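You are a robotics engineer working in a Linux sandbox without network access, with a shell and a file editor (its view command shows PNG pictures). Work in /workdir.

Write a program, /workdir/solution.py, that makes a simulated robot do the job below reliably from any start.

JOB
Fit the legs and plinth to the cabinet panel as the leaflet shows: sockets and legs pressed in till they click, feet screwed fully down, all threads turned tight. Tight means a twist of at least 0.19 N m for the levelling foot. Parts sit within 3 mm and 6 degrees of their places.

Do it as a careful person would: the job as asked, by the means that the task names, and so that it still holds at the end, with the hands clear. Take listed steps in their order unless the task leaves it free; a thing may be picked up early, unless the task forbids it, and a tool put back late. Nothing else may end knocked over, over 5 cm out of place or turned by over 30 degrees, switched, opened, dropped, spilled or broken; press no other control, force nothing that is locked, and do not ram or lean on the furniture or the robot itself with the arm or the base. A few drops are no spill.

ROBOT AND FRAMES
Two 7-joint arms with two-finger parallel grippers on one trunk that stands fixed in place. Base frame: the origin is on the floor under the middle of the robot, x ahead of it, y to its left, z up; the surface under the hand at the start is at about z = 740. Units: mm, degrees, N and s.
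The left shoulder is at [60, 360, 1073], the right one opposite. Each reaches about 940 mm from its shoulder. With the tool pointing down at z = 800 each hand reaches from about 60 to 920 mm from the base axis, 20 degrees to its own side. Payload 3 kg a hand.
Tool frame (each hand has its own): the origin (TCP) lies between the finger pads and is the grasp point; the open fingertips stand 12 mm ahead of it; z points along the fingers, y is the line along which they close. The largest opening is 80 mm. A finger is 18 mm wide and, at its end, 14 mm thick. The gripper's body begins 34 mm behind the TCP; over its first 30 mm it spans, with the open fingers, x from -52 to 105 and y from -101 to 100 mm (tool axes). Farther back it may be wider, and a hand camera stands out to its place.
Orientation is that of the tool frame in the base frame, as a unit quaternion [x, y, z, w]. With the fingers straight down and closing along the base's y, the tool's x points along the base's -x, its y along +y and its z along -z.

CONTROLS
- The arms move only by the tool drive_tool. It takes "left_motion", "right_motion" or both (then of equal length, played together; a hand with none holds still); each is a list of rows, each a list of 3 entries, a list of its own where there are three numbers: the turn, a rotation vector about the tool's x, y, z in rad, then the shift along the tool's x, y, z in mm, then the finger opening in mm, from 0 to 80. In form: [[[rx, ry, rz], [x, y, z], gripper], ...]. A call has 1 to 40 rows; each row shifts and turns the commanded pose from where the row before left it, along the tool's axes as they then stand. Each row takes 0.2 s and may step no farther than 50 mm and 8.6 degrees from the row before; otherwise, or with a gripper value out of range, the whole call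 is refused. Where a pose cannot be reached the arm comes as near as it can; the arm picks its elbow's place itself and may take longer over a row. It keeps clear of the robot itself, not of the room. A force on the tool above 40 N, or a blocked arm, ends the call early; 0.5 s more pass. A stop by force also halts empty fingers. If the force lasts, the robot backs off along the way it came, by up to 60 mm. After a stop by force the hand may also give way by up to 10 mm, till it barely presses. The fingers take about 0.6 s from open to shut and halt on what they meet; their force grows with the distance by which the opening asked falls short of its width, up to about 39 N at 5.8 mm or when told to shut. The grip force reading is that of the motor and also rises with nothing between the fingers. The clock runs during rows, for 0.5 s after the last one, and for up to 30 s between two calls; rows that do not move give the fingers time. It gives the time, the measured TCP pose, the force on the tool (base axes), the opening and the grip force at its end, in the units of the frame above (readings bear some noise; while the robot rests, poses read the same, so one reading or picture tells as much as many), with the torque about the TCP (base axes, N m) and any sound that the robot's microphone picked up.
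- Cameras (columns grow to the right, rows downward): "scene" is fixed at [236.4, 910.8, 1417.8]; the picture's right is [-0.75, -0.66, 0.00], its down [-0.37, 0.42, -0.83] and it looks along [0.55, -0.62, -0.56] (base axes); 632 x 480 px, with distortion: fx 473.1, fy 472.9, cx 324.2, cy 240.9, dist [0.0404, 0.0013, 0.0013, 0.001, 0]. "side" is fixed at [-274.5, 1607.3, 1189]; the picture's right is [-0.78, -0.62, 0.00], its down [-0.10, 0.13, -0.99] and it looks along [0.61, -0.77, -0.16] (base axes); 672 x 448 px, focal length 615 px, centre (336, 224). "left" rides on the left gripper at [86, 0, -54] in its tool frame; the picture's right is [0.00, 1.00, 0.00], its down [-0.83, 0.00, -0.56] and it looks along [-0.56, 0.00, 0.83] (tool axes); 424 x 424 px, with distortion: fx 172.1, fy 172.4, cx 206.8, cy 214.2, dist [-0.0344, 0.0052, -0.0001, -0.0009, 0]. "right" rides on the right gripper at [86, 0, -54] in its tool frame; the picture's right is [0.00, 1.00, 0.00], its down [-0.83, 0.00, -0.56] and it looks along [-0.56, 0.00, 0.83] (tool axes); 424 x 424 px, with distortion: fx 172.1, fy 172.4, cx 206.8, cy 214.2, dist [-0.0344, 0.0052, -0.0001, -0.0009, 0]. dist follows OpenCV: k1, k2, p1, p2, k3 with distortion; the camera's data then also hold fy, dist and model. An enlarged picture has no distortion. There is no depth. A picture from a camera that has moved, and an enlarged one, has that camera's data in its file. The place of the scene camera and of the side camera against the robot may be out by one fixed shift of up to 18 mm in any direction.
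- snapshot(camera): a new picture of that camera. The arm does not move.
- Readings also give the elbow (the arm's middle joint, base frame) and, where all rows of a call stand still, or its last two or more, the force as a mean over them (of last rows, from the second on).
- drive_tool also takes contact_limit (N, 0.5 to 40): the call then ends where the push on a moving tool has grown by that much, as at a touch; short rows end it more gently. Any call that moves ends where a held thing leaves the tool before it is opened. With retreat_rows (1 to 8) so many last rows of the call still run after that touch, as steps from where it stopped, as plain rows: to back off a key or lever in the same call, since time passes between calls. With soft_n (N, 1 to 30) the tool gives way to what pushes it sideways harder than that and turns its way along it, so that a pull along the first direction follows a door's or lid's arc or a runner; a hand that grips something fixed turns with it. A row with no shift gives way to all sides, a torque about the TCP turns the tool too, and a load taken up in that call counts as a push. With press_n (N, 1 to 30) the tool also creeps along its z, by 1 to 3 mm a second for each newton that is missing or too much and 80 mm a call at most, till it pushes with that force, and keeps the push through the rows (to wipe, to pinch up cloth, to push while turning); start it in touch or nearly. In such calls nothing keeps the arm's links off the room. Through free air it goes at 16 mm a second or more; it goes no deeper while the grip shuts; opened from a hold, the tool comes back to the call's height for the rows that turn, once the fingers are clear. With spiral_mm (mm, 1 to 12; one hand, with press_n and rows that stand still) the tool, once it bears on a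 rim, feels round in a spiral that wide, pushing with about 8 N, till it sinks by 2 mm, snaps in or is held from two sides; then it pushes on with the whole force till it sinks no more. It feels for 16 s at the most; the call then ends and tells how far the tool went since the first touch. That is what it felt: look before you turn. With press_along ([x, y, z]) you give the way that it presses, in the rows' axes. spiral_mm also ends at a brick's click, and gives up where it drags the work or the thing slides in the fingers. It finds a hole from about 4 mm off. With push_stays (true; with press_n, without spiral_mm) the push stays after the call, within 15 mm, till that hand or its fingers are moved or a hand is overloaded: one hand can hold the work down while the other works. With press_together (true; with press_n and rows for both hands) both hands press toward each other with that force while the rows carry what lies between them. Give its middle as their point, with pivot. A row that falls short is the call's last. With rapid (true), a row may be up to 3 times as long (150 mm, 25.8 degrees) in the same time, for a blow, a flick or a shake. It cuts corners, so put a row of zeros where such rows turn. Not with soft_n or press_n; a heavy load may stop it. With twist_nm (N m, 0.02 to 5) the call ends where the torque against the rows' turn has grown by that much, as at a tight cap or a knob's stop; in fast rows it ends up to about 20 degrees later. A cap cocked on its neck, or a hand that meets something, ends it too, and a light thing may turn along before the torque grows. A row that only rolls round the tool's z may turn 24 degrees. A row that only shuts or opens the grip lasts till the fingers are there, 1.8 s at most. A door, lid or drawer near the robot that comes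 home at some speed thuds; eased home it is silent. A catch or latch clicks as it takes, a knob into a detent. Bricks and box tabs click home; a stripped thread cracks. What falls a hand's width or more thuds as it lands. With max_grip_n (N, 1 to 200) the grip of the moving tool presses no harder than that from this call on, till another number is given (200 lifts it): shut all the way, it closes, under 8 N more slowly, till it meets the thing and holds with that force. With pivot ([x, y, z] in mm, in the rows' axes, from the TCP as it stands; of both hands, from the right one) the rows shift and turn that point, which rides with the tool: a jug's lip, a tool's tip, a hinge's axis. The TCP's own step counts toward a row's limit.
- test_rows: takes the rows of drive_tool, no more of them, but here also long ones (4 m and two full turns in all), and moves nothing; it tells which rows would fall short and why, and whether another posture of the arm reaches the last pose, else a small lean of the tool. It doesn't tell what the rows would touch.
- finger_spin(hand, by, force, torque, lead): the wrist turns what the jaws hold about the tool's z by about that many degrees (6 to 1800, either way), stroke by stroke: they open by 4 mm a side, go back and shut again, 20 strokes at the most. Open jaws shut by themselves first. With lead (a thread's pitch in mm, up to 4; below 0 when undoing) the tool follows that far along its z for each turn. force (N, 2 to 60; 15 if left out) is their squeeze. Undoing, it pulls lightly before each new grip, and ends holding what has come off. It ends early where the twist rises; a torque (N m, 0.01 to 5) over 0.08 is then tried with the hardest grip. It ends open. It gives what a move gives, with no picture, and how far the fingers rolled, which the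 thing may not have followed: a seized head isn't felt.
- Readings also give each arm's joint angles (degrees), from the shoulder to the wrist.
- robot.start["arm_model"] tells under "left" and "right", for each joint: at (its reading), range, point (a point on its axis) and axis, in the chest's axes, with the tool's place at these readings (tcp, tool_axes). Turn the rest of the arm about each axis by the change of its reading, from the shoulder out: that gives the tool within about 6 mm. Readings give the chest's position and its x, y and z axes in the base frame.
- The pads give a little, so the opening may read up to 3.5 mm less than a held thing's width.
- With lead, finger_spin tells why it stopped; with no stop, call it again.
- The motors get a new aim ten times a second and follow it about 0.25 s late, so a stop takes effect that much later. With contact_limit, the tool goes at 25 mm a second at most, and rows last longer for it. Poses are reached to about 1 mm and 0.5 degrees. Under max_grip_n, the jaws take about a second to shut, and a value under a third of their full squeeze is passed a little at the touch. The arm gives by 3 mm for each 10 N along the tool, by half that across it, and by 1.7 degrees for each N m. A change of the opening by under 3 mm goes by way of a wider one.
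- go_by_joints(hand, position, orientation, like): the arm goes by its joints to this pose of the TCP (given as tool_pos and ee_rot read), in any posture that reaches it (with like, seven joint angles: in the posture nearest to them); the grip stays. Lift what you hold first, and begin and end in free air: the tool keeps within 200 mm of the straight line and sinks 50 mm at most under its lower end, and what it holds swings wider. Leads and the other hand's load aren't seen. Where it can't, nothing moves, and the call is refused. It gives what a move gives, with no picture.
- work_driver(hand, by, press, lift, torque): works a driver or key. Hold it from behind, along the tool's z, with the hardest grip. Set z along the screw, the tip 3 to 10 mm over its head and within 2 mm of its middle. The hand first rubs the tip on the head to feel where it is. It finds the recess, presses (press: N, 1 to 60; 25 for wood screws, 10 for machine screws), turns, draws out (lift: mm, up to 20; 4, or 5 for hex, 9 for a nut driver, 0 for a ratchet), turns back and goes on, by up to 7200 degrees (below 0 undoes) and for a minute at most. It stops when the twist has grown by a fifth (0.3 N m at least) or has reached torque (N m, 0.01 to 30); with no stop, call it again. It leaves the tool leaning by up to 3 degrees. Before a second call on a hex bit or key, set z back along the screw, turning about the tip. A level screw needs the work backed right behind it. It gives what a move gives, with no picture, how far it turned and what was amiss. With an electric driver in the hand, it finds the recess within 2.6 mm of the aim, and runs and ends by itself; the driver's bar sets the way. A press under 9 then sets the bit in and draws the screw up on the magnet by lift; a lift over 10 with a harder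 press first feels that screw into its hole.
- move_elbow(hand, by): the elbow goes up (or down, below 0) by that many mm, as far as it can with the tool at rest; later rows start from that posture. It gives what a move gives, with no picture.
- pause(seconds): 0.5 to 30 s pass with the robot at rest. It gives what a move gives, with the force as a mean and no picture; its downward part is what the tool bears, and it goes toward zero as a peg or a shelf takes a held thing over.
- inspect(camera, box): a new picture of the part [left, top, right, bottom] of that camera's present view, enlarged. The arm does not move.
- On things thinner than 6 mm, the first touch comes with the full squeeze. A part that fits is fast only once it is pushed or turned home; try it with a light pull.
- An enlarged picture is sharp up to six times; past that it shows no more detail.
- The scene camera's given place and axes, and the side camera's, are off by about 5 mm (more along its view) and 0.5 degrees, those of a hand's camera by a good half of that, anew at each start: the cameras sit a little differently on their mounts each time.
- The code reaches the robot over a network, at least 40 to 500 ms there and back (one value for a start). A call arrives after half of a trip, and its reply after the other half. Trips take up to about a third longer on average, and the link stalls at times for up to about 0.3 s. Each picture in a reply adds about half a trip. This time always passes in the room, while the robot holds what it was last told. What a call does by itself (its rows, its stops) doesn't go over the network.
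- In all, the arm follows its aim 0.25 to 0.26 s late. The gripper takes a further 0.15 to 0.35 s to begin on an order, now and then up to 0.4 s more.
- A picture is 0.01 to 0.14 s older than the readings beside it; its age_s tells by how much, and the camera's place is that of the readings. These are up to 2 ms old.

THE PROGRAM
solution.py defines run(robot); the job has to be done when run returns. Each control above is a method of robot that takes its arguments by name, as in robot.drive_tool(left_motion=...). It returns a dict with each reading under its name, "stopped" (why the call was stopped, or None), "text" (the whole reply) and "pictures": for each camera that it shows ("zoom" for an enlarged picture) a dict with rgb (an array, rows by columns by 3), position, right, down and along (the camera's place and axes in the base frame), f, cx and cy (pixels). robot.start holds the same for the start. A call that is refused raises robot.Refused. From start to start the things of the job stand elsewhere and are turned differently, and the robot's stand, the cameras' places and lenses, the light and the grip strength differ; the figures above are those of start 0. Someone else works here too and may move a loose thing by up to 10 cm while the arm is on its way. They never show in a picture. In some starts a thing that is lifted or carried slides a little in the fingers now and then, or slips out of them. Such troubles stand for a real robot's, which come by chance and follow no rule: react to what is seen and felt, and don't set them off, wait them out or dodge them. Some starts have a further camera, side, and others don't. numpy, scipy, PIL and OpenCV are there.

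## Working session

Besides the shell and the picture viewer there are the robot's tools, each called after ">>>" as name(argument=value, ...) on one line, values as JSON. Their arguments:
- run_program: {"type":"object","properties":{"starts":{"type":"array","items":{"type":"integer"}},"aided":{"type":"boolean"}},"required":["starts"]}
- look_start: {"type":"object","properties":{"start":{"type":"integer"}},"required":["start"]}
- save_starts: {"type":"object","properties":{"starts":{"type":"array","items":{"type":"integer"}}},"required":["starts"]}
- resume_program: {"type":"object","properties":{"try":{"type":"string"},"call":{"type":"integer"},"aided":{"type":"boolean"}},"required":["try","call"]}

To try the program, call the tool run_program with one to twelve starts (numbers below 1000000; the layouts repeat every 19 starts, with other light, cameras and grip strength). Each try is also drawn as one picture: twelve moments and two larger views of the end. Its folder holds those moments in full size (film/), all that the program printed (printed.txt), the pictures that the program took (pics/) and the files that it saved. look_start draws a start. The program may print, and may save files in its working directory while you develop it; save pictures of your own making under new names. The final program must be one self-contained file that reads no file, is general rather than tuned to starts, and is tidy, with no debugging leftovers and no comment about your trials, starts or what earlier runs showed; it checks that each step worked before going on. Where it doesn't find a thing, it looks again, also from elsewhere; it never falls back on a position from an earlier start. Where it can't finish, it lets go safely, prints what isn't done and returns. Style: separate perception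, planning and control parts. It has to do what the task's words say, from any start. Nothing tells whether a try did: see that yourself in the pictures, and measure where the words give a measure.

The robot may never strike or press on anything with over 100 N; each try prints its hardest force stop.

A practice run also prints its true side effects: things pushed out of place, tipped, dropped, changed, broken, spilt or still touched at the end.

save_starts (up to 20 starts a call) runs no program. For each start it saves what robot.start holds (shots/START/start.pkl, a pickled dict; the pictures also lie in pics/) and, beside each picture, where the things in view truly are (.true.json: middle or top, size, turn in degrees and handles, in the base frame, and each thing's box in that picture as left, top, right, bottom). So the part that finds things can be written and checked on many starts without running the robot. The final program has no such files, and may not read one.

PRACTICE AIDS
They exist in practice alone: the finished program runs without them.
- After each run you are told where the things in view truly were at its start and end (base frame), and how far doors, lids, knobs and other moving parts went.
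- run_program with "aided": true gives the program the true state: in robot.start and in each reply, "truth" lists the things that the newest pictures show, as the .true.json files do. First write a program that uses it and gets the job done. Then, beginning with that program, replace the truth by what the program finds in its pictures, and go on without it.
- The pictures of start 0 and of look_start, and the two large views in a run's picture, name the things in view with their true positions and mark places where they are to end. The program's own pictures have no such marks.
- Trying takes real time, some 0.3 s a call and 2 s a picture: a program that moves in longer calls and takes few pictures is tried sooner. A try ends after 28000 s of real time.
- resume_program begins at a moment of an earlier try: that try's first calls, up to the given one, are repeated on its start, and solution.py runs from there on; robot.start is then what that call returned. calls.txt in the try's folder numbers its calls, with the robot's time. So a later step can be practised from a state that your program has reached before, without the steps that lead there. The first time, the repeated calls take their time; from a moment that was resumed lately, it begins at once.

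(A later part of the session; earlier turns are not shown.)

```bash
cd /workdir; d=$(ls -d runs/* | tail -1); cat $d/printed.txt; cat $d/calls.txt; ls $d/pics
```

```text
{'stopped': None, 'text': 'left hand would fall short: row 1 (row 1: the arm is stretched; short by 4.0 mm and 0.0 degrees; no clear posture reaches the last pose from here; it does with the tool turned by [21.0, -21.0, 0.0] degrees about the base axes)', 'left hand would fall short': 'row 1 (row 1: the arm is stretched; short by 4.0 mm and 0.0 degrees; no clear posture reaches the last pose from here; it does with the tool turned by [21.0, -21.0, 0.0] degrees about the base axes)', 'pictures': {}}
{'stopped': None, 'text': 'every row is in reach', 'every row is in reach': '', 'pictures': {}}
{'stopped': None, 'text': 'left hand would fall short: row 1 (row 1: the arm is stretched; short by 76.0 mm and 0.0 degrees; no clear posture reaches the last pose from here)', 'left hand would fall short': 'row 1 (row 1: the arm is stretched; short by 76.0 mm and 0.0 degrees; no clear posture reaches the last pose from here)', 'pictures': {}}
{'stopped': None, 'text': 'every row is in reach', 'every row is in reach': '', 'pictures': {}}
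{'stopped': None, 'text': 'right hand would fall short: row 1 (row 1: the arm is stretched; short by 84.0 mm and 3.0 degrees; no clear posture reaches the last pose from here)', 'right hand would fall short': 'row 1 (row 1: the arm is stretched; short by 84.0 mm and 3.0 degrees; no clear posture reaches the last pose from here)', 'pictures': {}}
go left [611 430 900] err [-1.7 -0.1  0.3] [-0.11  0.    0.  ] F [-1.1, -0.4, 0.5] None [] t 3.0 0.7 [-4.8, 15.2, -2.5, 126.3, 1.3, 38.5, -8.2]
clock: 3.0
left_tool_pos: [609.3, 429.9, 900.3]
left_ee_rot: [0.0, 1.0, -0.001, 0.0]
left_force: [-1.1, -0.4, 0.5]
left_moment: [0.03, -0.04, 0.01]
left_width: 80.3
left_grasp_force: 0.0
left_joint angles: [-4.8, 15.2, -2.5, 126.3, 1.3, 38.5, -8.2]
left_elbow: [220.4, 378.5, 1358.0]
right_tool_pos: [534.4, -188.4, 1069.6]
right_ee_rot: [0.0, 1.0, 0.0, 0.0]
right_force: [-0.2, -0.1, 0.9]
right_moment: [0.01, -0.02, 0.02]
right_width: 79.9
right_grasp_force: 0.0
right_joint angles: [14.0, -7.1, 5.7, 127.0, 0.8, 60.1, 19.3]
right_elbow: [96.6, -340.7, 1397.5]
left joints allow a turn about the tool's z of: [210.0, -160.0]
chest position: [-0.3, -0.2, 1072.9]
chest axes: [[1.0, 0.0001, 0.0002], [-0.0001, 1.0, 0.0002], [-0.0002, -0.0002, 1.0]]
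1.1012353897094727
go left [611 430 900] err [1.4 0.3 0.6] [-0.   -0.    0.16] F [0.7, 0.4, 1.0] None [] t 6.6 1.1 [7.2, 16.0, -14.5, 125.6, 6.3, 38.9, 78.6]
go left [611 430 830] err [0.8 0.5 2.4] [ 0.8  -0.34 -0.34] F [-0.7, -0.2, 5.6] None [] t 9.7 1.7 [-7.6, 23.7, 0.4, 126.1, -1.8, 29.8, -6.1]
go left [660 430 830] err [-1.3  0.3 -5.4] [-0.57  0.57  0.34] F [-0.1, -0.4, 0.3] None [] t 10.8 0.6 [-8.0, 30.7, 1.3, 114.9, -0.2, 35.1, -6.5]
go left [ 660  430 1000] err [-2.1  0.1  1.4] [ 0.   -0.11 -0.11] F [0.1, 0.2, -0.5] None [] t 12.4 1.2 [-7.9, 13.1, 1.2, 112.1, -0.3, 54.7, -6.6]
go left [ 760  200 1000] err [ 2.9 -1.3  0.8] [0.11 0.   0.  ] F [-0.4, 0.4, 1.2] None [] t 14.3 1.1 [8.2, 35.0, 6.5, 78.6, -4.2, 66.6, 15.1]
go right [600 -30 900] err [ 0.9  1.7 -1. ] [-0.23  0.23  0.  ] F [-0.1, 0.1, 0.0] None [] t 16.2 0.7 [22.5, 27.2, 9.7, 107.7, -6.2, 45.8, 35.6]
go right [600 -30 800] err [-0.2 -0.2  1.2] [ 0.23 -0.23  0.  ] F [0.1, -0.2, 0.9] None [] t 17.5 0.5 [23.6, 37.4, 7.9, 107.9, -8.2, 34.9, 36.7]
go right [ 600  -30 1000] err [-1.3 -1.  -0.3] [ 0.   -0.11  0.  ] F [-0.2, 0.0, 0.5] None [] t 19.2 1.1 [21.9, 18.3, 10.5, 105.2, -4.0, 56.7, 34.0]
1 0.2 s test_rows
2 0.4 s test_rows
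3 0.6 s test_rows
4 0.8 s test_rows
5 1.1 s test_rows
6 3.0 s drive_tool
7 3.3 s snapshot
8 6.6 s drive_tool
9 9.7 s drive_tool
10 10.8 s drive_tool
11 12.4 s drive_tool
12 14.3 s drive_tool
13 16.2 s drive_tool
14 17.5 s drive_tool
15 19.2 s drive_tool
000_left.json
000_left.png
000_right.json
000_right.png
000_scene.json
000_scene.png
000_side.json
000_side.png
007_left.json
007_left.png
```

```bash
cd /workdir/dev; cat > x0.py <<'EOF'
import time
import numpy as np
from scipy.spatial.transform import Rotation as Rot
np.set_printoptions(suppress=True, precision=2, linewidth=200)
def down(yaw=0.0, tilt=0.0):
    return Rot.from_euler('z', yaw, degrees=True) * Rot.from_euler('y', -tilt, degrees=True) * Rot.from_quat([0,1,0,0])
class X:
    def __init__(s, robot):
        s.r = robot; s.last = dict(robot.start); s.grip={'left':80,'right':80}
        s.cmd={h:s.pose(h) for h in s.grip}
        s.n=0
    def pose(s, h):
        return np.array(s.last[h+'_tool_pos']), Rot.from_quat(s.last[h+'_ee_rot'])
    def call(s, name, **k):
        t=time.time()
        r = getattr(s.r, name)(**k); s.n+=1
        if 'left_tool_pos' in r or 'right_tool_pos' in r: s.last = {**s.last, **r}
        s.dt=time.time()-t
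        return r
    def rows(s, h, pts, step=45, astep=8):
        p, R = s.cmd[h]; rows=[]
        for q, Q in pts:
            q=np.array(q,float)
            rv=(R.inv()*Q).as_rotvec()
            n=int(max(1,np.ceil(np.linalg.norm(q-p)/step),np.ceil(np.degrees(np.linalg.norm(rv))/astep)))
            d=(q-p)/n
            for i in range(n):
                rows.append([list(map(float,rv/n)), list(map(float,R.inv().apply(d))), s.grip[h]])
                R=R*Rot.from_rotvec(rv/n)
            p=q
        return rows
    def report(s,h,r,tag=''):
        q,Q=s.pose(h); p,R=s.cmd[h]
        extra=[l for l in r['text'].split('\n') if not l.startswith(('left_','right_','chest','clock','left joints','right joints'))]
        print(s.n,tag,h,np.array(p),'err',q-p,np.degrees((Q*R.inv()).as_rotvec()),'F',r[h+'_force'],'M',r[h+'_moment'],'w',r[h+'_width'],r[h+'_grasp_force'],r['stopped'],'t',r['clock'],round(s.dt,1), extra)
    def go(s, h, p, R=None, step=45, hold=0, **k):
        if R is None: R=s.cmd[h][1]
        rows=s.rows(h,[(p,R)],step)+[[[0,0,0],[0,0,0],s.grip[h]]]*hold
        r=s.call('drive_tool', **{h+'_motion':rows}, **k)
        s.cmd[h]=(np.array(p,float),R)
        s.report(h,r,'go')
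        if r['stopped'] or 'press_n' in k: s.cmd[h]=s.pose(h)
        return r
    def still(s,h,n=1,grip=None,**k):
        if grip is not None: s.grip[h]=grip
        r=s.call('drive_tool', **{h+'_motion':[[[0,0,0],[0,0,0],s.grip[h]]]*n}, **k)
        s.report(h,r,'still')
        if r['stopped'] or 'press_n' in k: s.cmd[h]=s.pose(h)
        return r
    def pause(s,h,t=0.5):
        r=s.call('pause',seconds=t); s.report(h,r,'pause'); return r
    def snap(s,c):
        r=s.call('snapshot',camera=c); print(s.n,'snap',c); return r['pictures'][c]
    def zoom(s,c,P,mm):
        if c in s.grip:
            p,R=s.pose(c); pos=p+R.apply([86,0,-54]); ax=R.apply([[0,1,0],[-.827,0,-.562],[-.562,0,.827]]); d=s.r.start['pictures'].get(c) or dict(f=172.1,cx=207,cy=214,rgb=np.zeros((424,424)))
        else:
            d=s.r.start['pictures'].get(c) or s.cams[c]; pos=d['position']; ax=np.array([d['right'],d['down'],d['along']])
        v=ax@(np.array(P)-pos); u=d['f']*v[:2]/v[2]+[d['cx'],d['cy']]; w=d['f']*mm/np.linalg.norm(v)/2
        H,W=d['rgb'].shape[:2]
        box=[max(0,u[0]-w),max(0,u[1]-w),min(W,u[0]+w),min(H,u[1]+w)]
        r=s.call('inspect',camera=c,box=[int(round(b)) for b in box]); print(s.n,'zoom',c,P,r['text'],round(s.dt,1)); return r['pictures']['zoom']
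EOF
cat > e1.py <<'EOF'
def run(robot):
    x=X(robot)
    x.go('left',[611,430,940],down())
    x.pause('left'); x.pause('left',1); x.still('left',2)
    x.go('left',[611,430,940],down(90)); x.pause('left')
    x.go('left',[611,430,840],down(90),hold=3); x.pause('left')
    x.snap('left'); x.zoom('left',[611,430,775],100)
    x.go('left',[611.5,430,840]);x.go('left',[612,430,840]);x.go('left',[612,430.5,840]);x.go('left',[612,430,840])
    x.go('left',[611,500,900],down(90),hold=3)
    x.snap('left'); x.zoom('left',[611,430,775],100); x.zoom('left',[613,530,850],80);x.zoom('left',[613,530,770],80)
    x.go('left',[611,430,1000],down(0))
    x.go('left',[760,200,950],down(0),hold=3); x.snap('left')
    x.go('left',[840,200,900],down(0,20),hold=3); x.snap('left')
    x.go('left',[700,400,1050],down(0),hold=3)
    x.go('right',[660,-30,950],down(0))
    x.go('right',[660,-23,830],down(0),hold=3)
    x.snap('right'); x.zoom('right',[579,-23,755],80)
    x.go('right',[579,-23,800],down(0),hold=3)
    x.snap('right'); x.zoom('right',[579,-23,755],80);x.zoom('right',[697,-37,765],90)
    x.go('right',[622,-90,930],down(-90),hold=3)
    x.snap('right'); x.zoom('right',[622,-190,790],80)
    x.go('right',[622,-140,930],down(-90),hold=3)
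    x.snap('right'); x.zoom('right',[622,-190,790],80)
    x.go('right',[700,-190,950],down(0),hold=3)
    x.snap('right'); x.zoom('right',[622,-190,790],80)
    x.go('right',[600,-200,1050],down(0))
EOF
cat x0.py e1.py > ../solution.py
```

```text
(no output)
```

>>> run_program(starts=[0])

```text
start 0: the program ran to its end; ended at 55 s after 43 calls; force stops 0; side effects: none; picture: runs/004_start0/film.png
truly, at the start (base frame, mm): cabinet bottom panel middle [765.0, 187.0, 749.0], turned -80.0 degrees; plinth clip middle [579.0, -23.0, 749.0], turned -91.0 degrees; plinth clip middle [586.0, -149.0, 749.0], turned -93.0 degrees; cabinet plinth middle [732.0, -207.0, 816.0], turned -90.0 degrees; leg socket middle [611.0, 430.0, 767.0], turned -90.0 degrees; leg tube middle [613.0, 530.0, 806.0], turned -90.0 degrees; levelling foot middle [697.0, -37.0, 762.0], turned -77.0 degrees; leg socket middle [695.0, 430.0, 767.0], turned -90.0 degrees; leg tube middle [689.0, 530.0, 806.0], turned -90.0 degrees; levelling foot middle [711.0, -141.0, 762.0], turned -85.0 degrees; leg socket middle [779.0, 430.0, 767.0], turned -90.0 degrees; leg tube middle [765.0, 530.0, 806.0], turned -90.0 degrees; levelling foot middle [842.0, -39.0, 762.0], turned -101.0 degrees; leg socket middle [863.0, 430.0, 767.0], turned -90.0 degrees; leg tube middle [841.0, 530.0, 806.0], turned -90.0 degrees; levelling foot middle [821.0, -125.0, 762.0], turned -77.0 degrees
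truly, at the end (base frame, mm): cabinet bottom panel middle [765.0, 187.0, 749.0], turned -80.0 degrees; plinth clip middle [579.0, -23.0, 749.0], turned -91.0 degrees; plinth clip middle [586.0, -149.0, 749.0], turned -93.0 degrees; cabinet plinth middle [732.0, -207.0, 816.0], turned -90.0 degrees; leg socket middle [611.0, 430.0, 767.0], turned -90.0 degrees; leg tube middle [613.0, 530.0, 806.0], turned -90.0 degrees; levelling foot middle [697.0, -37.0, 762.0], turned -77.0 degrees; leg socket middle [695.0, 430.0, 767.0], turned -90.0 degrees; leg tube middle [689.0, 530.0, 806.0], turned -90.0 degrees; levelling foot middle [711.0, -141.0, 762.0], turned -85.0 degrees; leg socket middle [779.0, 430.0, 767.0], turned -90.0 degrees; leg tube middle [765.0, 530.0, 806.0], turned -90.0 degrees; levelling foot middle [842.0, -39.0, 762.0], turned -101.0 degrees; leg socket middle [863.0, 430.0, 767.0], turned -90.0 degrees; leg tube middle [841.0, 530.0, 806.0], turned -90.0 degrees; levelling foot middle [821.0, -125.0, 762.0], turned -77.0 degrees
0 0.4 []
15 go left [611. 500. 900.] err [-0.5 -0.4  0.9] [ 0.16 -0.   -0.16] F [-0.7, -0.4, 1.3] M [-0.05, -0.03, -0.02] w 80.3 0.2 None t 19.9 1.1 []
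16 snap left
17 zoom left [611, 430, 775] 4.31 times; it has an f, cx and cy of its own 0.8
18 zoom left [613, 530, 850] 4.77 times; it has an f, cx and cy of its own 0.8
19 zoom left [613, 530, 770] 6.71 times; it has an f, cx and cy of its own 0.8
20 go left [ 611.  430. 1000.] err [-0.9 -0.6 -0.8] [-0.11  0.   -0.34] F [0.1, -0.4, 0.0] M [-0.02, -0.02, 0.02] w 80.3 0.0 None t 24.6 1.3 []
21 go left [760. 200. 950.] err [-1.1  0.9 -1. ] [-0.11  0.   -0.11] F [0.6, 0.2, 0.2] M [-0.01, 0.03, 0.03] w 80.3 0.0 None t 27.3 1.8 []
22 snap left
23 go left [840. 200. 900.] err [-0.5  0.6 -0.1] [-0.11  0.08 -0.02] F [-0.1, 0.1, 0.4] M [-0.03, -0.02, 0.01] w 80.3 0.1 None t 29.6 0.8 []
24 snap left
25 go left [ 700.  400. 1050.] err [-1.4  0.7 -0.1] [ 0.11 -0.11  0.  ] F [0.3, 0.1, -0.9] M [-0.01, 0.0, -0.03] w 80.3 0.1 None t 32.6 1.6 []
26 go right [660. -30. 950.] err [0.5 0.6 0.7] [0. 0. 0.] F [0.5, -0.5, 0.2] M [-0.01, -0.03, 0.03] w 79.9 0.1 None t 35.3 1.1 []
27 go right [660. -23. 830.] err [0.  0.5 0.8] [0. 0. 0.] F [0.4, -0.1, 0.1] M [-0.02, -0.01, 0.0] w 79.9 0.1 None t 38.0 1.1 []
28 snap right
29 zoom right [579, -23, 755] 3.83 times; it has an f, cx and cy of its own 0.6
30 go right [579. -23. 800.] err [0.1 0.3 0.5] [0. 0. 0.] F [0.2, -0.2, 0.1] M [0.01, -0.01, 0.03] w 79.9 0.0 None t 40.4 0.8 []
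31 snap right
32 zoom right [579, -23, 755] 4.00 times; it has an f, cx and cy of its own 0.6
33 zoom right [697, -37, 765] 5.82 times; it has an f, cx and cy of its own 0.6
34 go right [622. -90. 930.] err [ 0.6  0.6 -0.1] [0.08 0.24 0.08] F [0.1, 0.2, -0.3] M [0.01, 0.0, -0.01] w 79.9 0.1 None t 45.2 1.6 []
35 snap right
36 zoom right [622, -190, 790] 8.28 times; it has an f, cx and cy of its own 0.7
37 go right [ 622. -140.  930.] err [ 0.7 -1.7  0.1] [0.08 0.24 0.08] F [0.1, -0.6, 0.3] M [-0.03, 0.0, 0.03] w 79.9 0.1 None t 47.6 0.8 []
38 snap right
39 zoom right [622, -190, 790] 7.29 times; it has an f, cx and cy of its own 0.6
40 go right [ 700. -190.  950.] err [-0.7  0.1  1.2] [0.23 0.11 0.  ] F [0.3, -0.1, -1.3] M [-0.03, 0.01, 0.02] w 79.9 0.0 None t 52.1 1.5 []
41 snap right
42 zoom right [622, -190, 790] 6.47 times; it has an f, cx and cy of its own 0.9
43 go right [ 600. -200. 1050.] err [-0.8 -1.9  0.6] [ 0.   -0.11  0.  ] F [0.8, -0.5, 0.2] M [0.03, -0.01, -0.01] w 79.9 0.0 None t 54.5 1.4 []
```

```bash
cd /workdir; d=$(ls -d runs/* | tail -1); cat $d/printed.txt; cat > dev/mont.py <<'EOF'
import sys,glob,cv2,numpy as np,os
def mont(files,out,cols=4,size=424):
    L=[]
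    for f in files:
        im=cv2.imread(f); h,w=im.shape[:2]; s=size/max(h,w)
        im=cv2.resize(im,(int(w*s),int(h*s)),interpolation=cv2.INTER_AREA)
        c=np.zeros((size,size,3),np.uint8); c[:im.shape[0],:im.shape[1]]=im
        cv2.putText(c,os.path.basename(f)[:-4],(3,14),0,0.5,(0,255,255),1); L.append(c)
    while len(L)%cols: L.append(L[0]*0)
    cv2.imwrite(out,np.vstack([np.hstack(L[i:i+cols]) for i in range(0,len(L),cols)]),[cv2.IMWRITE_JPEG_QUALITY,90])
if __name__=='__main__':
    d=sys.argv[1] if sys.argv[1]!='-' else sorted(glob.glob('/workdir/runs/*'))[-1]
    a=int(sys.argv[2]) if len(sys.argv)>2 else 1; b=int(sys.argv[3]) if len(sys.argv)>3 else 99999
    fs=[f for f in sorted(glob.glob(d+'/pics/*.png'),key=lambda f:int(os.path.basename(f).split('_')[0])) if a<=int(os.path.basename(f).split('_')[0])<=b]
    mont(fs,'/tmp/m.jpg',int(sys.argv[4]) if len(sys.argv)>4 else 4,int(sys.argv[5]) if len(sys.argv)>5 else 424); print(len(fs))
EOF
python3 dev/mont.py - 1 999 5 400
```

```text
1 go left [611. 430. 940.] err [-1.2  1.3 -1. ] [-0.23  0.    0.  ] F [-0.5, -0.7, 0.3] M [0.04, -0.03, 0.02] w 80.3 0.1 None t 1.7 0.7 []
2 pause left [611. 430. 940.] err [-0.8  0.8 -0.6] [0. 0. 0.] F [-0.3, -0.4, -0.6] M [0.02, 0.01, 0.03] w 80.3 0.1 None t 3.0 0.5 []
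3 pause left [611. 430. 940.] err [-0.9  0.8 -0.6] [0. 0. 0.] F [0.4, 1.0, 0.1] M [0.01, 0.01, 0.0] w 80.3 0.1 None t 4.7 0.5 []
4 still left [611. 430. 940.] err [-0.8  0.8 -0.6] [0. 0. 0.] F [0.1, 0.9, 0.4] M [0.02, 0.01, 0.02] w 80.3 0.0 None t 5.9 0.5 []
5 go left [611. 430. 940.] err [-0.5  0.4 -0.1] [ 0.16 -0.    0.16] F [-0.4, 0.4, 0.2] M [0.0, -0.01, 0.03] w 80.3 0.1 None t 9.0 1.6 []
6 pause left [611. 430. 940.] err [-0.4  0.4  0.1] [ 0.16 -0.   -0.16] F [0.4, -1.0, 0.5] M [0.01, 0.02, -0.01] w 80.3 0.1 None t 10.2 0.8 []
7 go left [611. 430. 840.] err [-0.2 -0.4 -2. ] [ 0.16 -0.   -0.16] F [0.1, -0.2, -0.4] M [-0.01, -0.02, 0.01] w 80.3 0.1 None t 12.1 1.0 []
8 pause left [611. 430. 840.] err [-0.2 -0.4 -1.9] [ 0.16 -0.   -0.16] F [0.1, -0.4, -0.3] M [0.01, 0.0, -0.03] w 80.3 0.2 None t 13.3 0.7 []
9 snap left
10 zoom left [611, 430, 775] 3.53 times; it has an f, cx and cy of its own 0.8
11 go left [611.5 430.  840. ] err [-0.7 -0.4 -1.9] [ 0.16 -0.   -0.16] F [0.6, -0.6, 0.4] M [-0.02, 0.02, 0.0] w 80.3 0.0 None t 15.2 0.5 []
12 go left [612. 430. 840.] err [-0.7 -1.  -1.9] [ 0.16 -0.   -0.16] F [0.9, -0.1, -0.4] M [0.0, 0.04, -0.01] w 80.3 0.0 None t 16.1 0.5 []
13 go left [612.  430.5 840. ] err [ 0.2 -0.8 -1.1] [ 0.16 -0.   -0.16] F [-0.1, 0.1, -0.6] M [0.03, 0.05, 0.0] w 80.3 0.1 None t 17.1 0.5 []
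14 go left [612. 430. 840.] err [ 0.2 -0.4 -1.1] [ 0.16 -0.   -0.16] F [0.2, 0.6, 0.2] M [0.01, 0.01, 0.02] w 80.3 0.1 None t 18.0 0.4 []
15 go left [611. 500. 900.] err [-0.5 -0.4  0.9] [ 0.16 -0.   -0.16] F [-0.7, -0.4, 1.3] M [-0.05, -0.03, -0.02] w 80.3 0.2 None t 19.9 1.1 []
16 snap left
17 zoom left [611, 430, 775] 4.31 times; it has an f, cx and cy of its own 0.8
18 zoom left [613, 530, 850] 4.77 times; it has an f, cx and cy of its own 0.8
19 zoom left [613, 530, 770] 6.71 times; it has an f, cx and cy of its own 0.8
20 go left [ 611.  430. 1000.] err [-0.9 -0.6 -0.8] [-0.11  0.   -0.34] F [0.1, -0.4, 0.0] M [-0.02, -0.02, 0.02] w 80.3 0.0 None t 24.6 1.3 []
21 go left [760. 200. 950.] err [-1.1  0.9 -1. ] [-0.11  0.   -0.11] F [0.6, 0.2, 0.2] M [-0.01, 0.03, 0.03] w 80.3 0.0 None t 27.3 1.8 []
22 snap left
23 go left [840. 200. 900.] err [-0.5  0.6 -0.1] [-0.11  0.08 -0.02] F [-0.1, 0.1, 0.4] M [-0.03, -0.02, 0.01] w 80.3 0.1 None t 29.6 0.8 []
24 snap left
25 go left [ 700.  400. 1050.] err [-1.4  0.7 -0.1] [ 0.11 -0.11  0.  ] F [0.3, 0.1, -0.9] M [-0.01, 0.0, -0.03] w 80.3 0.1 None t 32.6 1.6 []
26 go right [660. -30. 950.] err [0.5 0.6 0.7] [0. 0. 0.] F [0.5, -0.5, 0.2] M [-0.01, -0.03, 0.03] w 79.9 0.1 None t 35.3 1.1 []
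27 go right [660. -23. 830.] err [0.  0.5 0.8] [0. 0. 0.] F [0.4, -0.1, 0.1] M [-0.02, -0.01, 0.0] w 79.9 0.1 None t 38.0 1.1 []
28 snap right
29 zoom right [579, -23, 755] 3.83 times; it has an f, cx and cy of its own 0.6
30 go right [579. -23. 800.] err [0.1 0.3 0.5] [0. 0. 0.] F [0.2, -0.2, 0.1] M [0.01, -0.01, 0.03] w 79.9 0.0 None t 40.4 0.8 []
31 snap right
32 zoom right [579, -23, 755] 4.00 times; it has an f, cx and cy of its own 0.6
33 zoom right [697, -37, 765] 5.82 times; it has an f, cx and cy of its own 0.6
34 go right [622. -90. 930.] err [ 0.6  0.6 -0.1] [0.08 0.24 0.08] F [0.1, 0.2, -0.3] M [0.01, 0.0, -0.01] w 79.9 0.1 None t 45.2 1.6 []
35 snap right
36 zoom right [622, -190, 790] 8.28 times; it has an f, cx and cy of its own 0.7
37 go right [ 622. -140.  930.] err [ 0.7 -1.7  0.1] [0.08 0.24 0.08] F [0.1, -0.6, 0.3] M [-0.03, 0.0, 0.03] w 79.9 0.1 None t 47.6 0.8 []
38 snap right
39 zoom right [622, -190, 790] 7.29 times; it has an f, cx and cy of its own 0.6
40 go right [ 700. -190.  950.] err [-0.7  0.1  1.2] [0.23 0.11 0.  ] F [0.3, -0.1, -1.3] M [-0.03, 0.01, 0.02] w 79.9 0.0 None t 52.1 1.5 []
41 snap right
42 zoom right [622, -190, 790] 6.47 times; it has an f, cx and cy of its own 0.9
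43 go right [ 600. -200. 1050.] err [-0.8 -1.9  0.6] [ 0.   -0.11  0.  ] F [0.8, -0.5, 0.2] M [0.03, -0.01, -0.01] w 79.9 0.0 None t 54.5 1.4 []
19
```

View /tmp/m.jpg

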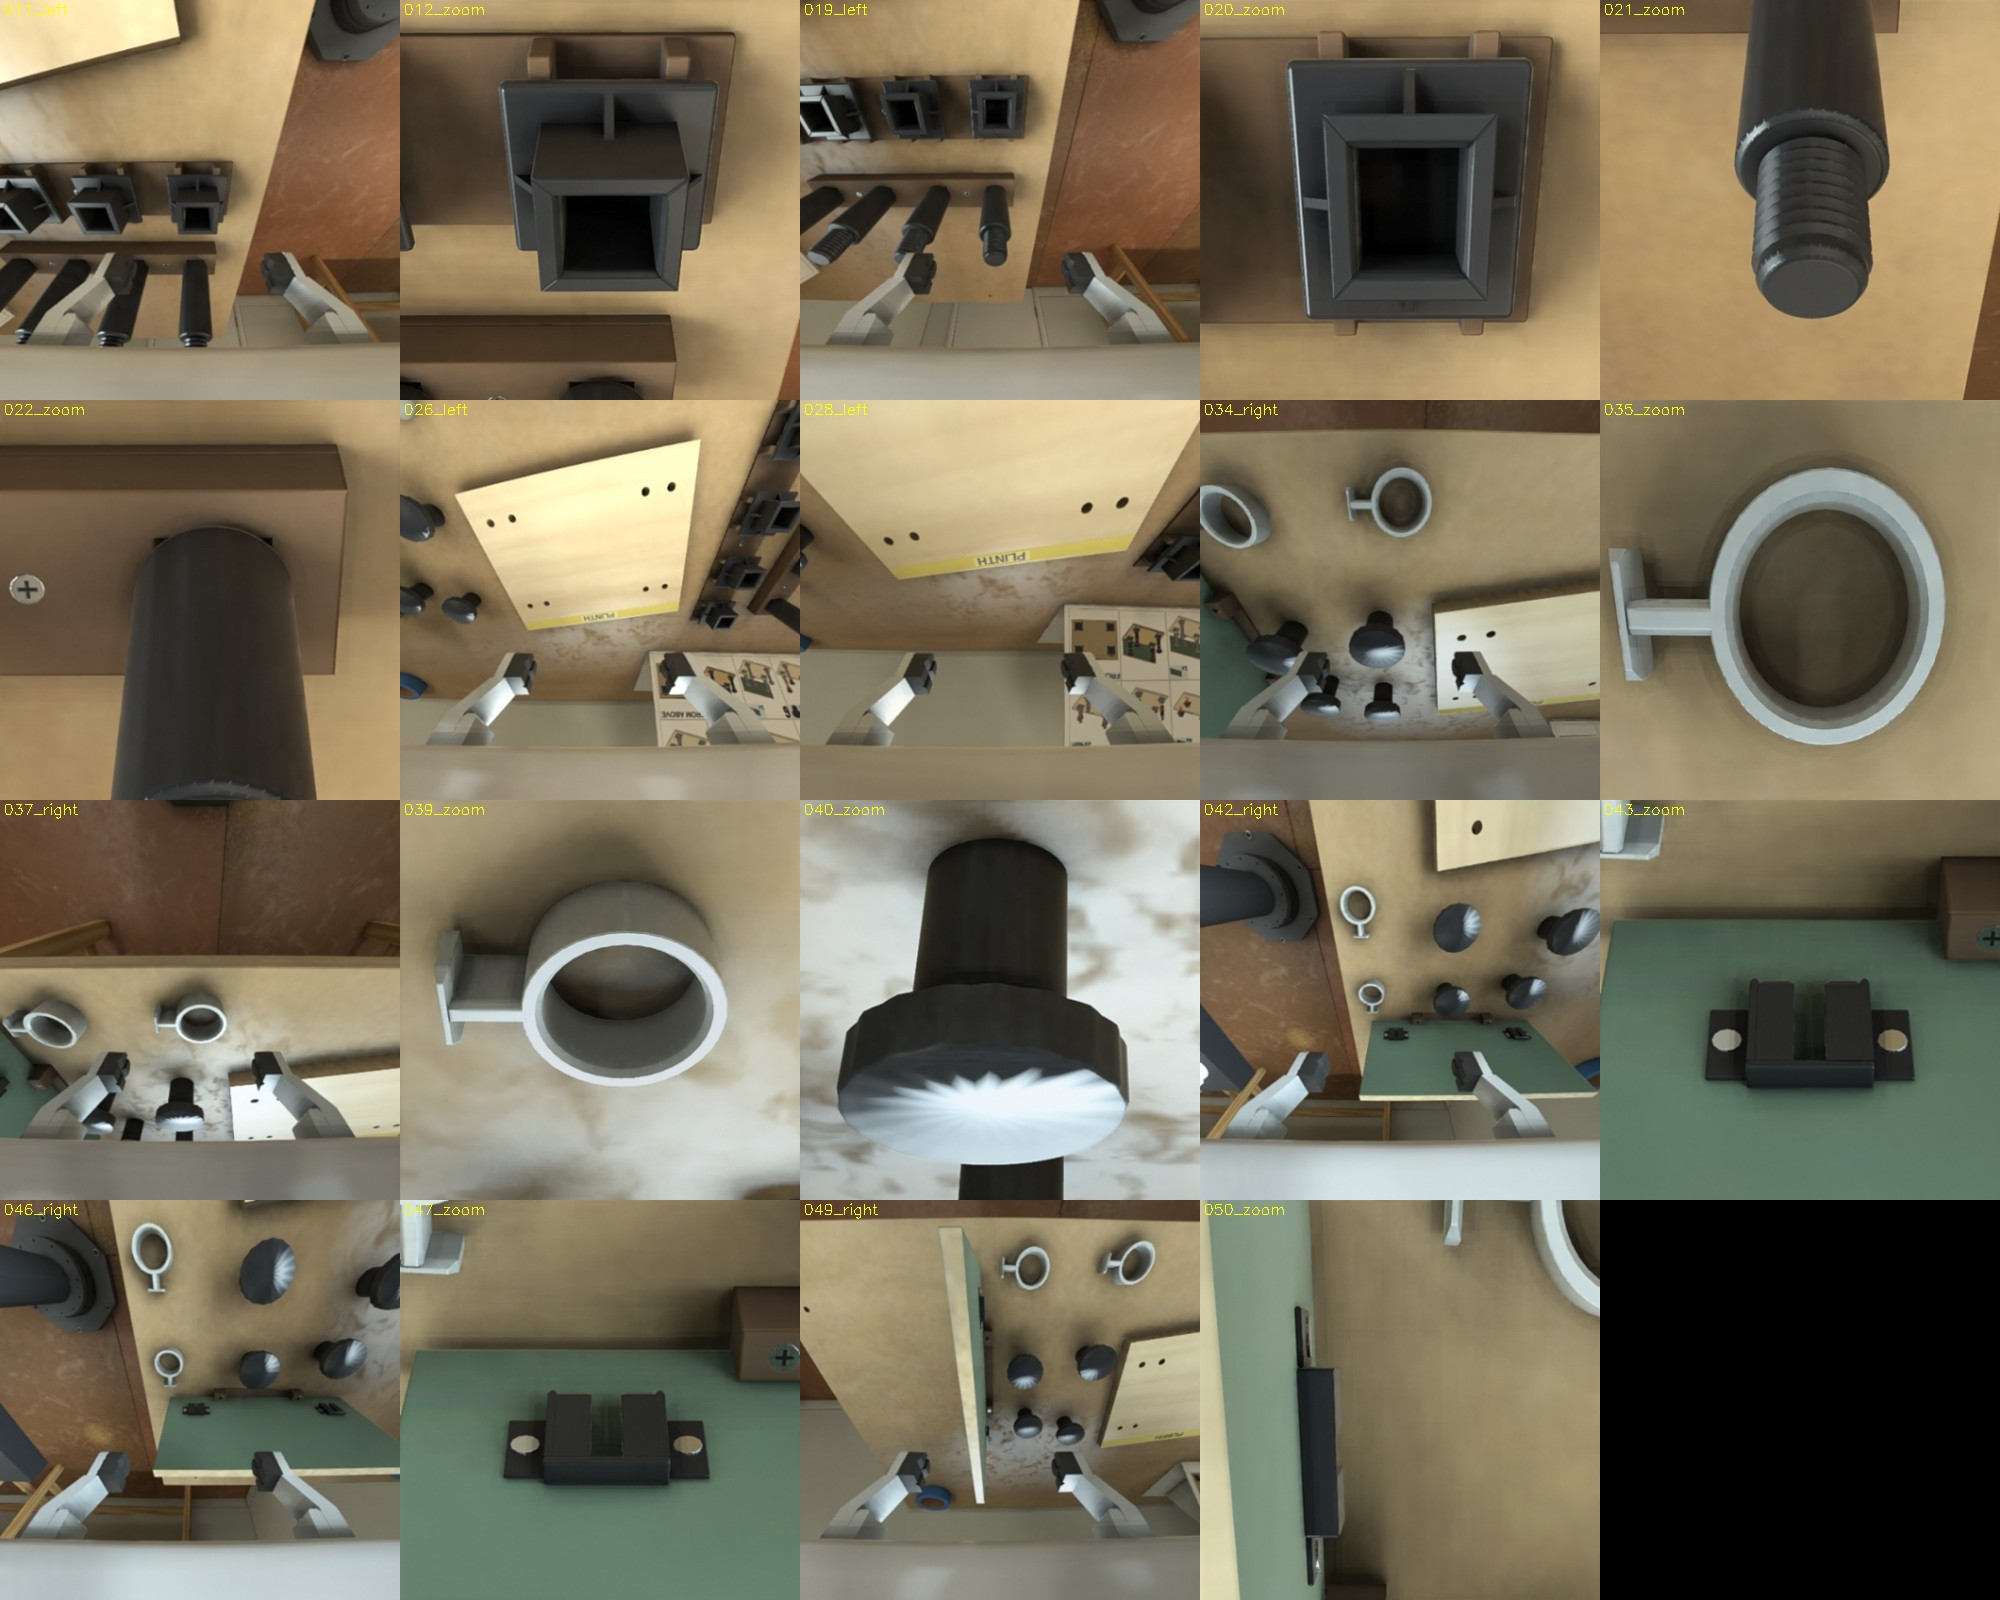

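```bash
cd /workdir/dev; cat > camlib.py <<'EOF'
import numpy as np, cv2, json, glob
class Cam:
    def __init__(s,d,rgb=None):
        s.rgb=d['rgb'] if rgb is None else rgb
        s.pos=np.array(d['position'],float)
        A=np.array([d['right'],d['down'],d['along']],float); u,_,v=np.linalg.svd(A); s.A=u@v
        s.f=np.array([d['f'],d.get('fy',d['f'])]); s.c=np.array([d['cx'],d['cy']]); s.k=np.array(d.get('dist',[0]*5),float)
    def project(s,P):
        v=(np.asarray(P,float)-s.pos)@s.A.T
        x=v[...,0]/v[...,2]; y=v[...,1]/v[...,2]; k1,k2,p1,p2,k3=s.k; r=x*x+y*y
        g=1+r*(k1+r*(k2+r*k3))
        return np.stack([x*g+2*p1*x*y+p2*(r+2*x*x), y*g+p1*(r+2*y*y)+2*p2*x*y],-1)*s.f+s.c
    def ray(s,uv):
        uv=np.asarray(uv,float); K=np.array([[s.f[0],0,s.c[0]],[0,s.f[1],s.c[1]],[0,0,1]])
        n=cv2.undistortPointsIter(uv.reshape(-1,1,2),K,s.k,None,None,(3,30,1e-9)).reshape(uv.shape)
        return np.concatenate([n,np.ones(uv.shape[:-1]+(1,))],-1)@s.A
    def onz(s,uv,z):
        d=s.ray(uv); return s.pos+d*((z-s.pos[2])/d[...,2:3])
def load(p):
    return Cam(json.load(open(p+'.json')),cv2.imread(p+'.png')[:,:,::-1].copy())
def ortho(c,O,U,V,half,res,grid=5,gamma=1.0):
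    a=np.arange(-half,half,res); X,Y=np.meshgrid(a,a)
    P=np.array(O)+X[...,None]*np.array(U)+Y[...,None]*np.array(V)
    uv=c.project(P).astype(np.float32)
    im=cv2.remap(c.rgb,uv[...,0],uv[...,1],cv2.INTER_CUBIC)[:,:,::-1].copy()
    im=(255*(im/255.)**gamma).astype(np.uint8)
    ov=im.copy()
    for g in np.arange(-(half//grid)*grid,half,grid):
        i=int(round((g+half)/res)); col=(0,0,255) if g==0 else (0,255,255)
        cv2.line(ov,(i,0),(i,im.shape[0]),col,1); cv2.line(ov,(0,i),(im.shape[1],i),col,1)
    im=cv2.addWeighted(im,.8,ov,.2,0)
    for g in np.arange(-(half//grid)*grid,half,grid*2):
        i=int(round((g+half)/res)); cv2.putText(im,str(int(g)),(i,12),0,.4,(0,0,255));cv2.putText(im,str(int(g)),(0,i),0,.4,(0,0,255))
    return im
EOF
cat > /tmp/a.py <<'EOF'
import sys; sys.path.insert(0,'/workdir/dev')
from camlib import *
d='/workdir/runs/004_start0/pics/'
X=[1,0,0];Y=[0,1,0];Z=[0,0,-1]
L=[ortho(load(d+'020_zoom'),[611,430,788],X,Y,35,.11,gamma=.6),ortho(load(d+'035_zoom'),[579,-23,758],X,Y,35,.11),ortho(load(d+'043_zoom'),[622,-191,785],X,Z,35,.11,gamma=.6),
ortho(load(d+'021_zoom'),[613,530,868],X,Y,35,.11,gamma=.6),ortho(load(d+'021_zoom'),[613,530,850],X,Z,35,.11,gamma=.6),ortho(load(d+'040_zoom'),[697,-37,762],Y,Z,35,.11,gamma=.6)]
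cv2.imwrite('/tmp/m.jpg',np.vstack([np.hstack(L[:3]),np.hstack(L[3:])]))
c=load(d+'026_left')
g=cv2.cvtColor(c.rgb,cv2.COLOR_RGB2GRAY)
n,lab,st,ce=cv2.connectedComponentsWithStats((g<130).astype(np.uint8))
a=np.radians(-80); R=np.array([[np.cos(a),-np.sin(a)],[np.sin(a),np.cos(a)]])
for s,p in zip(st,ce):
    if 8<s[4]<150:
        P=c.onz(p,758); q=(P[:2]-[765,187])@R
        if abs(q[0])<150 and abs(q[1])<120: print(s,P.round(1),q.round(1))
print(json.load(open(d+'026_left.json')))
EOF
python3 /tmp/a.py
```

```text
[283  87   9  10  62] [664.9 295.4 758. ] [-124.2  -79.7]
[256  93   8   9  59] [670.5 263.5 758. ] [-91.7 -79.8]
[115 122   8   8  46] [700.6  86.5 758. ] [ 87.8 -80.8]
[ 93 127   7   8  40] [706.   54.6 758. ] [120.1 -81.1]
[278 195   6   5  25] [805.5 319.3 758. ] [-123.2   62.9]
[258 198   6   5  24] [811.2 287.4 758. ] [-90.8  63. ]
[153 213   6   5  23] [841.3 110.8 758. ] [88.3 61.9]
[135 216   6   5  23] [847.2  78.4 758. ] [121.2  62.1]
{'position': [672.5, 201.3, 1003.0], 'right': [0.0025, 1.0, -0.0032], 'down': [0.8267, -0.0002, 0.5626], 'along': [0.5626, -0.004, -0.8267], 'f': 172.1, 'cx': 206.8, 'cy': 214.2, 'fy': 172.4, 'dist': [-0.0344, 0.0052, -0.0001, -0.0009, 0], 'model': 'radial', 'age_s': 0.053}
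```

View /tmp/m.jpg

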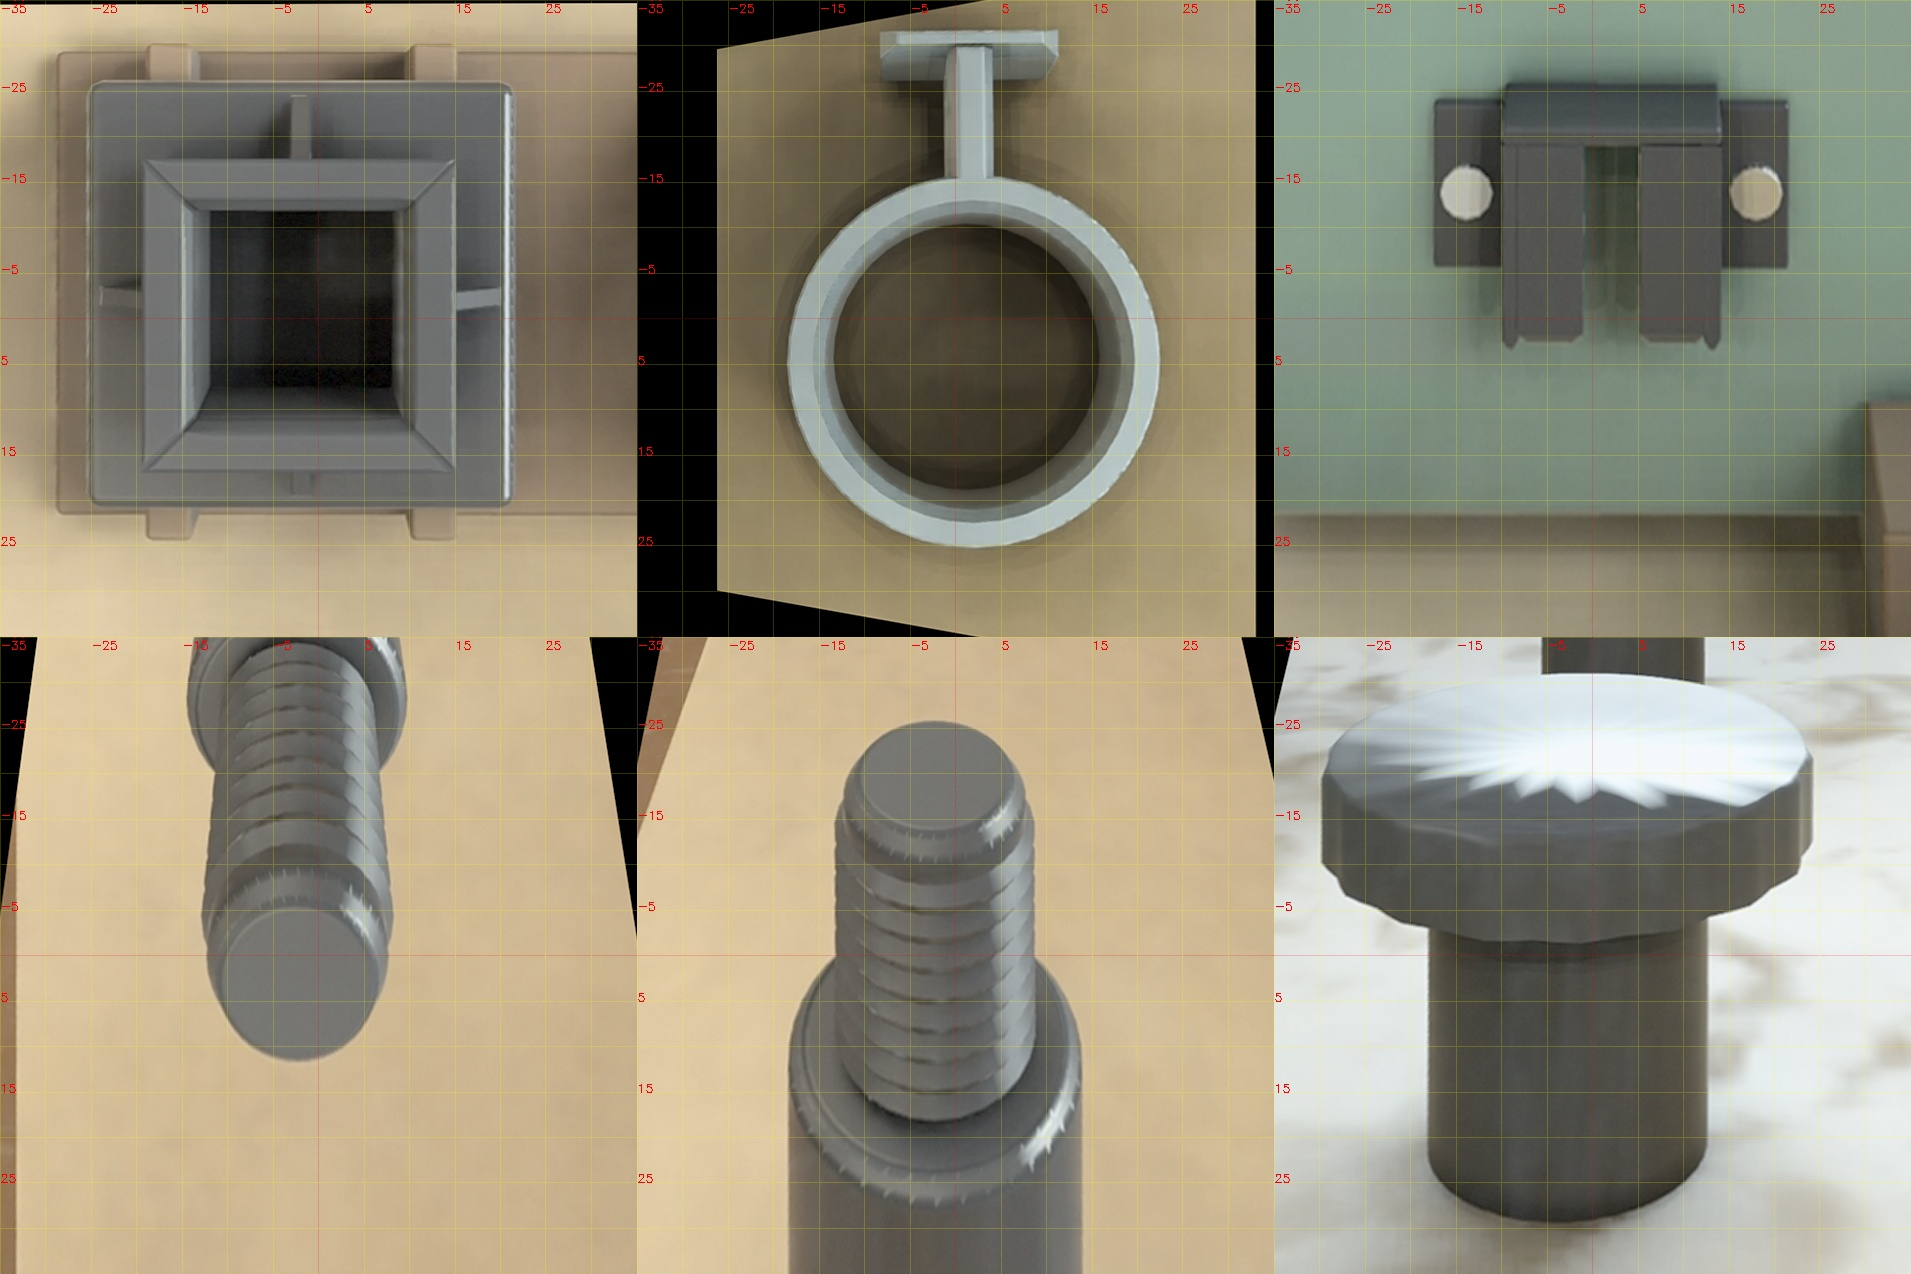

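```bash
cd /workdir/dev; cat >> x0.py <<'EOF'
    def settle(s,h,p,R,n=3,tol=.3):
        p=np.array(p,float)
        for i in range(n):
            q,Q=s.pose(h)
            if np.linalg.norm((q-p)[:2])<tol: break
            c,C=s.cmd[h]
            s.go(h,c+(p-q)*.8,C)
            print('   off',s.pose(h)[0]-p)
    def dz(s,h,d,step=45,**k):
        return s.go(h,s.cmd[h][0]+[0,0,d],None,step,**k)
    def truth(s,name):
        r=s.call('snapshot',camera='scene')
        T=[t for t in r['truth'] if name in t['name']]
        for t in T: print('  truth',t['name'],t['centre'],t['yaw'],t['tilt'],t['foot_top_z'],{k:v for k,v in t.items() if k not in('name','centre','yaw','tilt','foot_top_z','size')})
        return T
def onpanel(t,u,v):
    a=np.radians(t['yaw']); return np.array(t['centre'][:2])+u*np.array([np.cos(a),np.sin(a)])+v*np.array([-np.sin(a),np.cos(a)])
EOF
cat > e1.py <<'EOF'
def run(robot):
    x=X(robot); L='left'
    pn=[t for t in robot.start['truth'] if 'panel' in t['name']][0]
    x.grip[L]=56
    x.go(L,[611,430,940],down(90))
    x.go(L,[611,430,810]); x.settle(L,[611,430,810],down(90))
    x.dz(L,-22,10,contact_limit=8)
    x.still(L,1,grip=0)
    x.snap(L)
    x.dz(L,30,10); x.dz(L,100)
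    x.snap(L); x.zoom(L,x.pose(L)[0]+[0,0,-15],100); x.zoom('scene',x.pose(L)[0]+[0,0,-15],120); x.zoom('side',x.pose(L)[0]+[0,0,-15],150)
    x.truth('socket')
    t=onpanel(pn,-106,-80); R=down(90+pn['yaw']+90)
    x.go(L,[*t,900],R); x.go(L,[*t,806],R); x.settle(L,[*t,806],R)
    x.snap(L); x.zoom(L,[*t,770],100)
    x.dz(L,-25,5,contact_limit=5)
    x.truth('socket')
    x.still(L,5,press_n=10)
    x.still(L,5,press_n=20)
    x.still(L,10,press_n=30)
    x.truth('')
    x.snap(L); x.zoom(L,[*t,770],100)
    x.still(L,1,grip=56)
    x.dz(L,120)
    x.snap(L); x.truth('socket')
EOF
cat x0.py e1.py > ../solution.py
```

```text
(no output)
```

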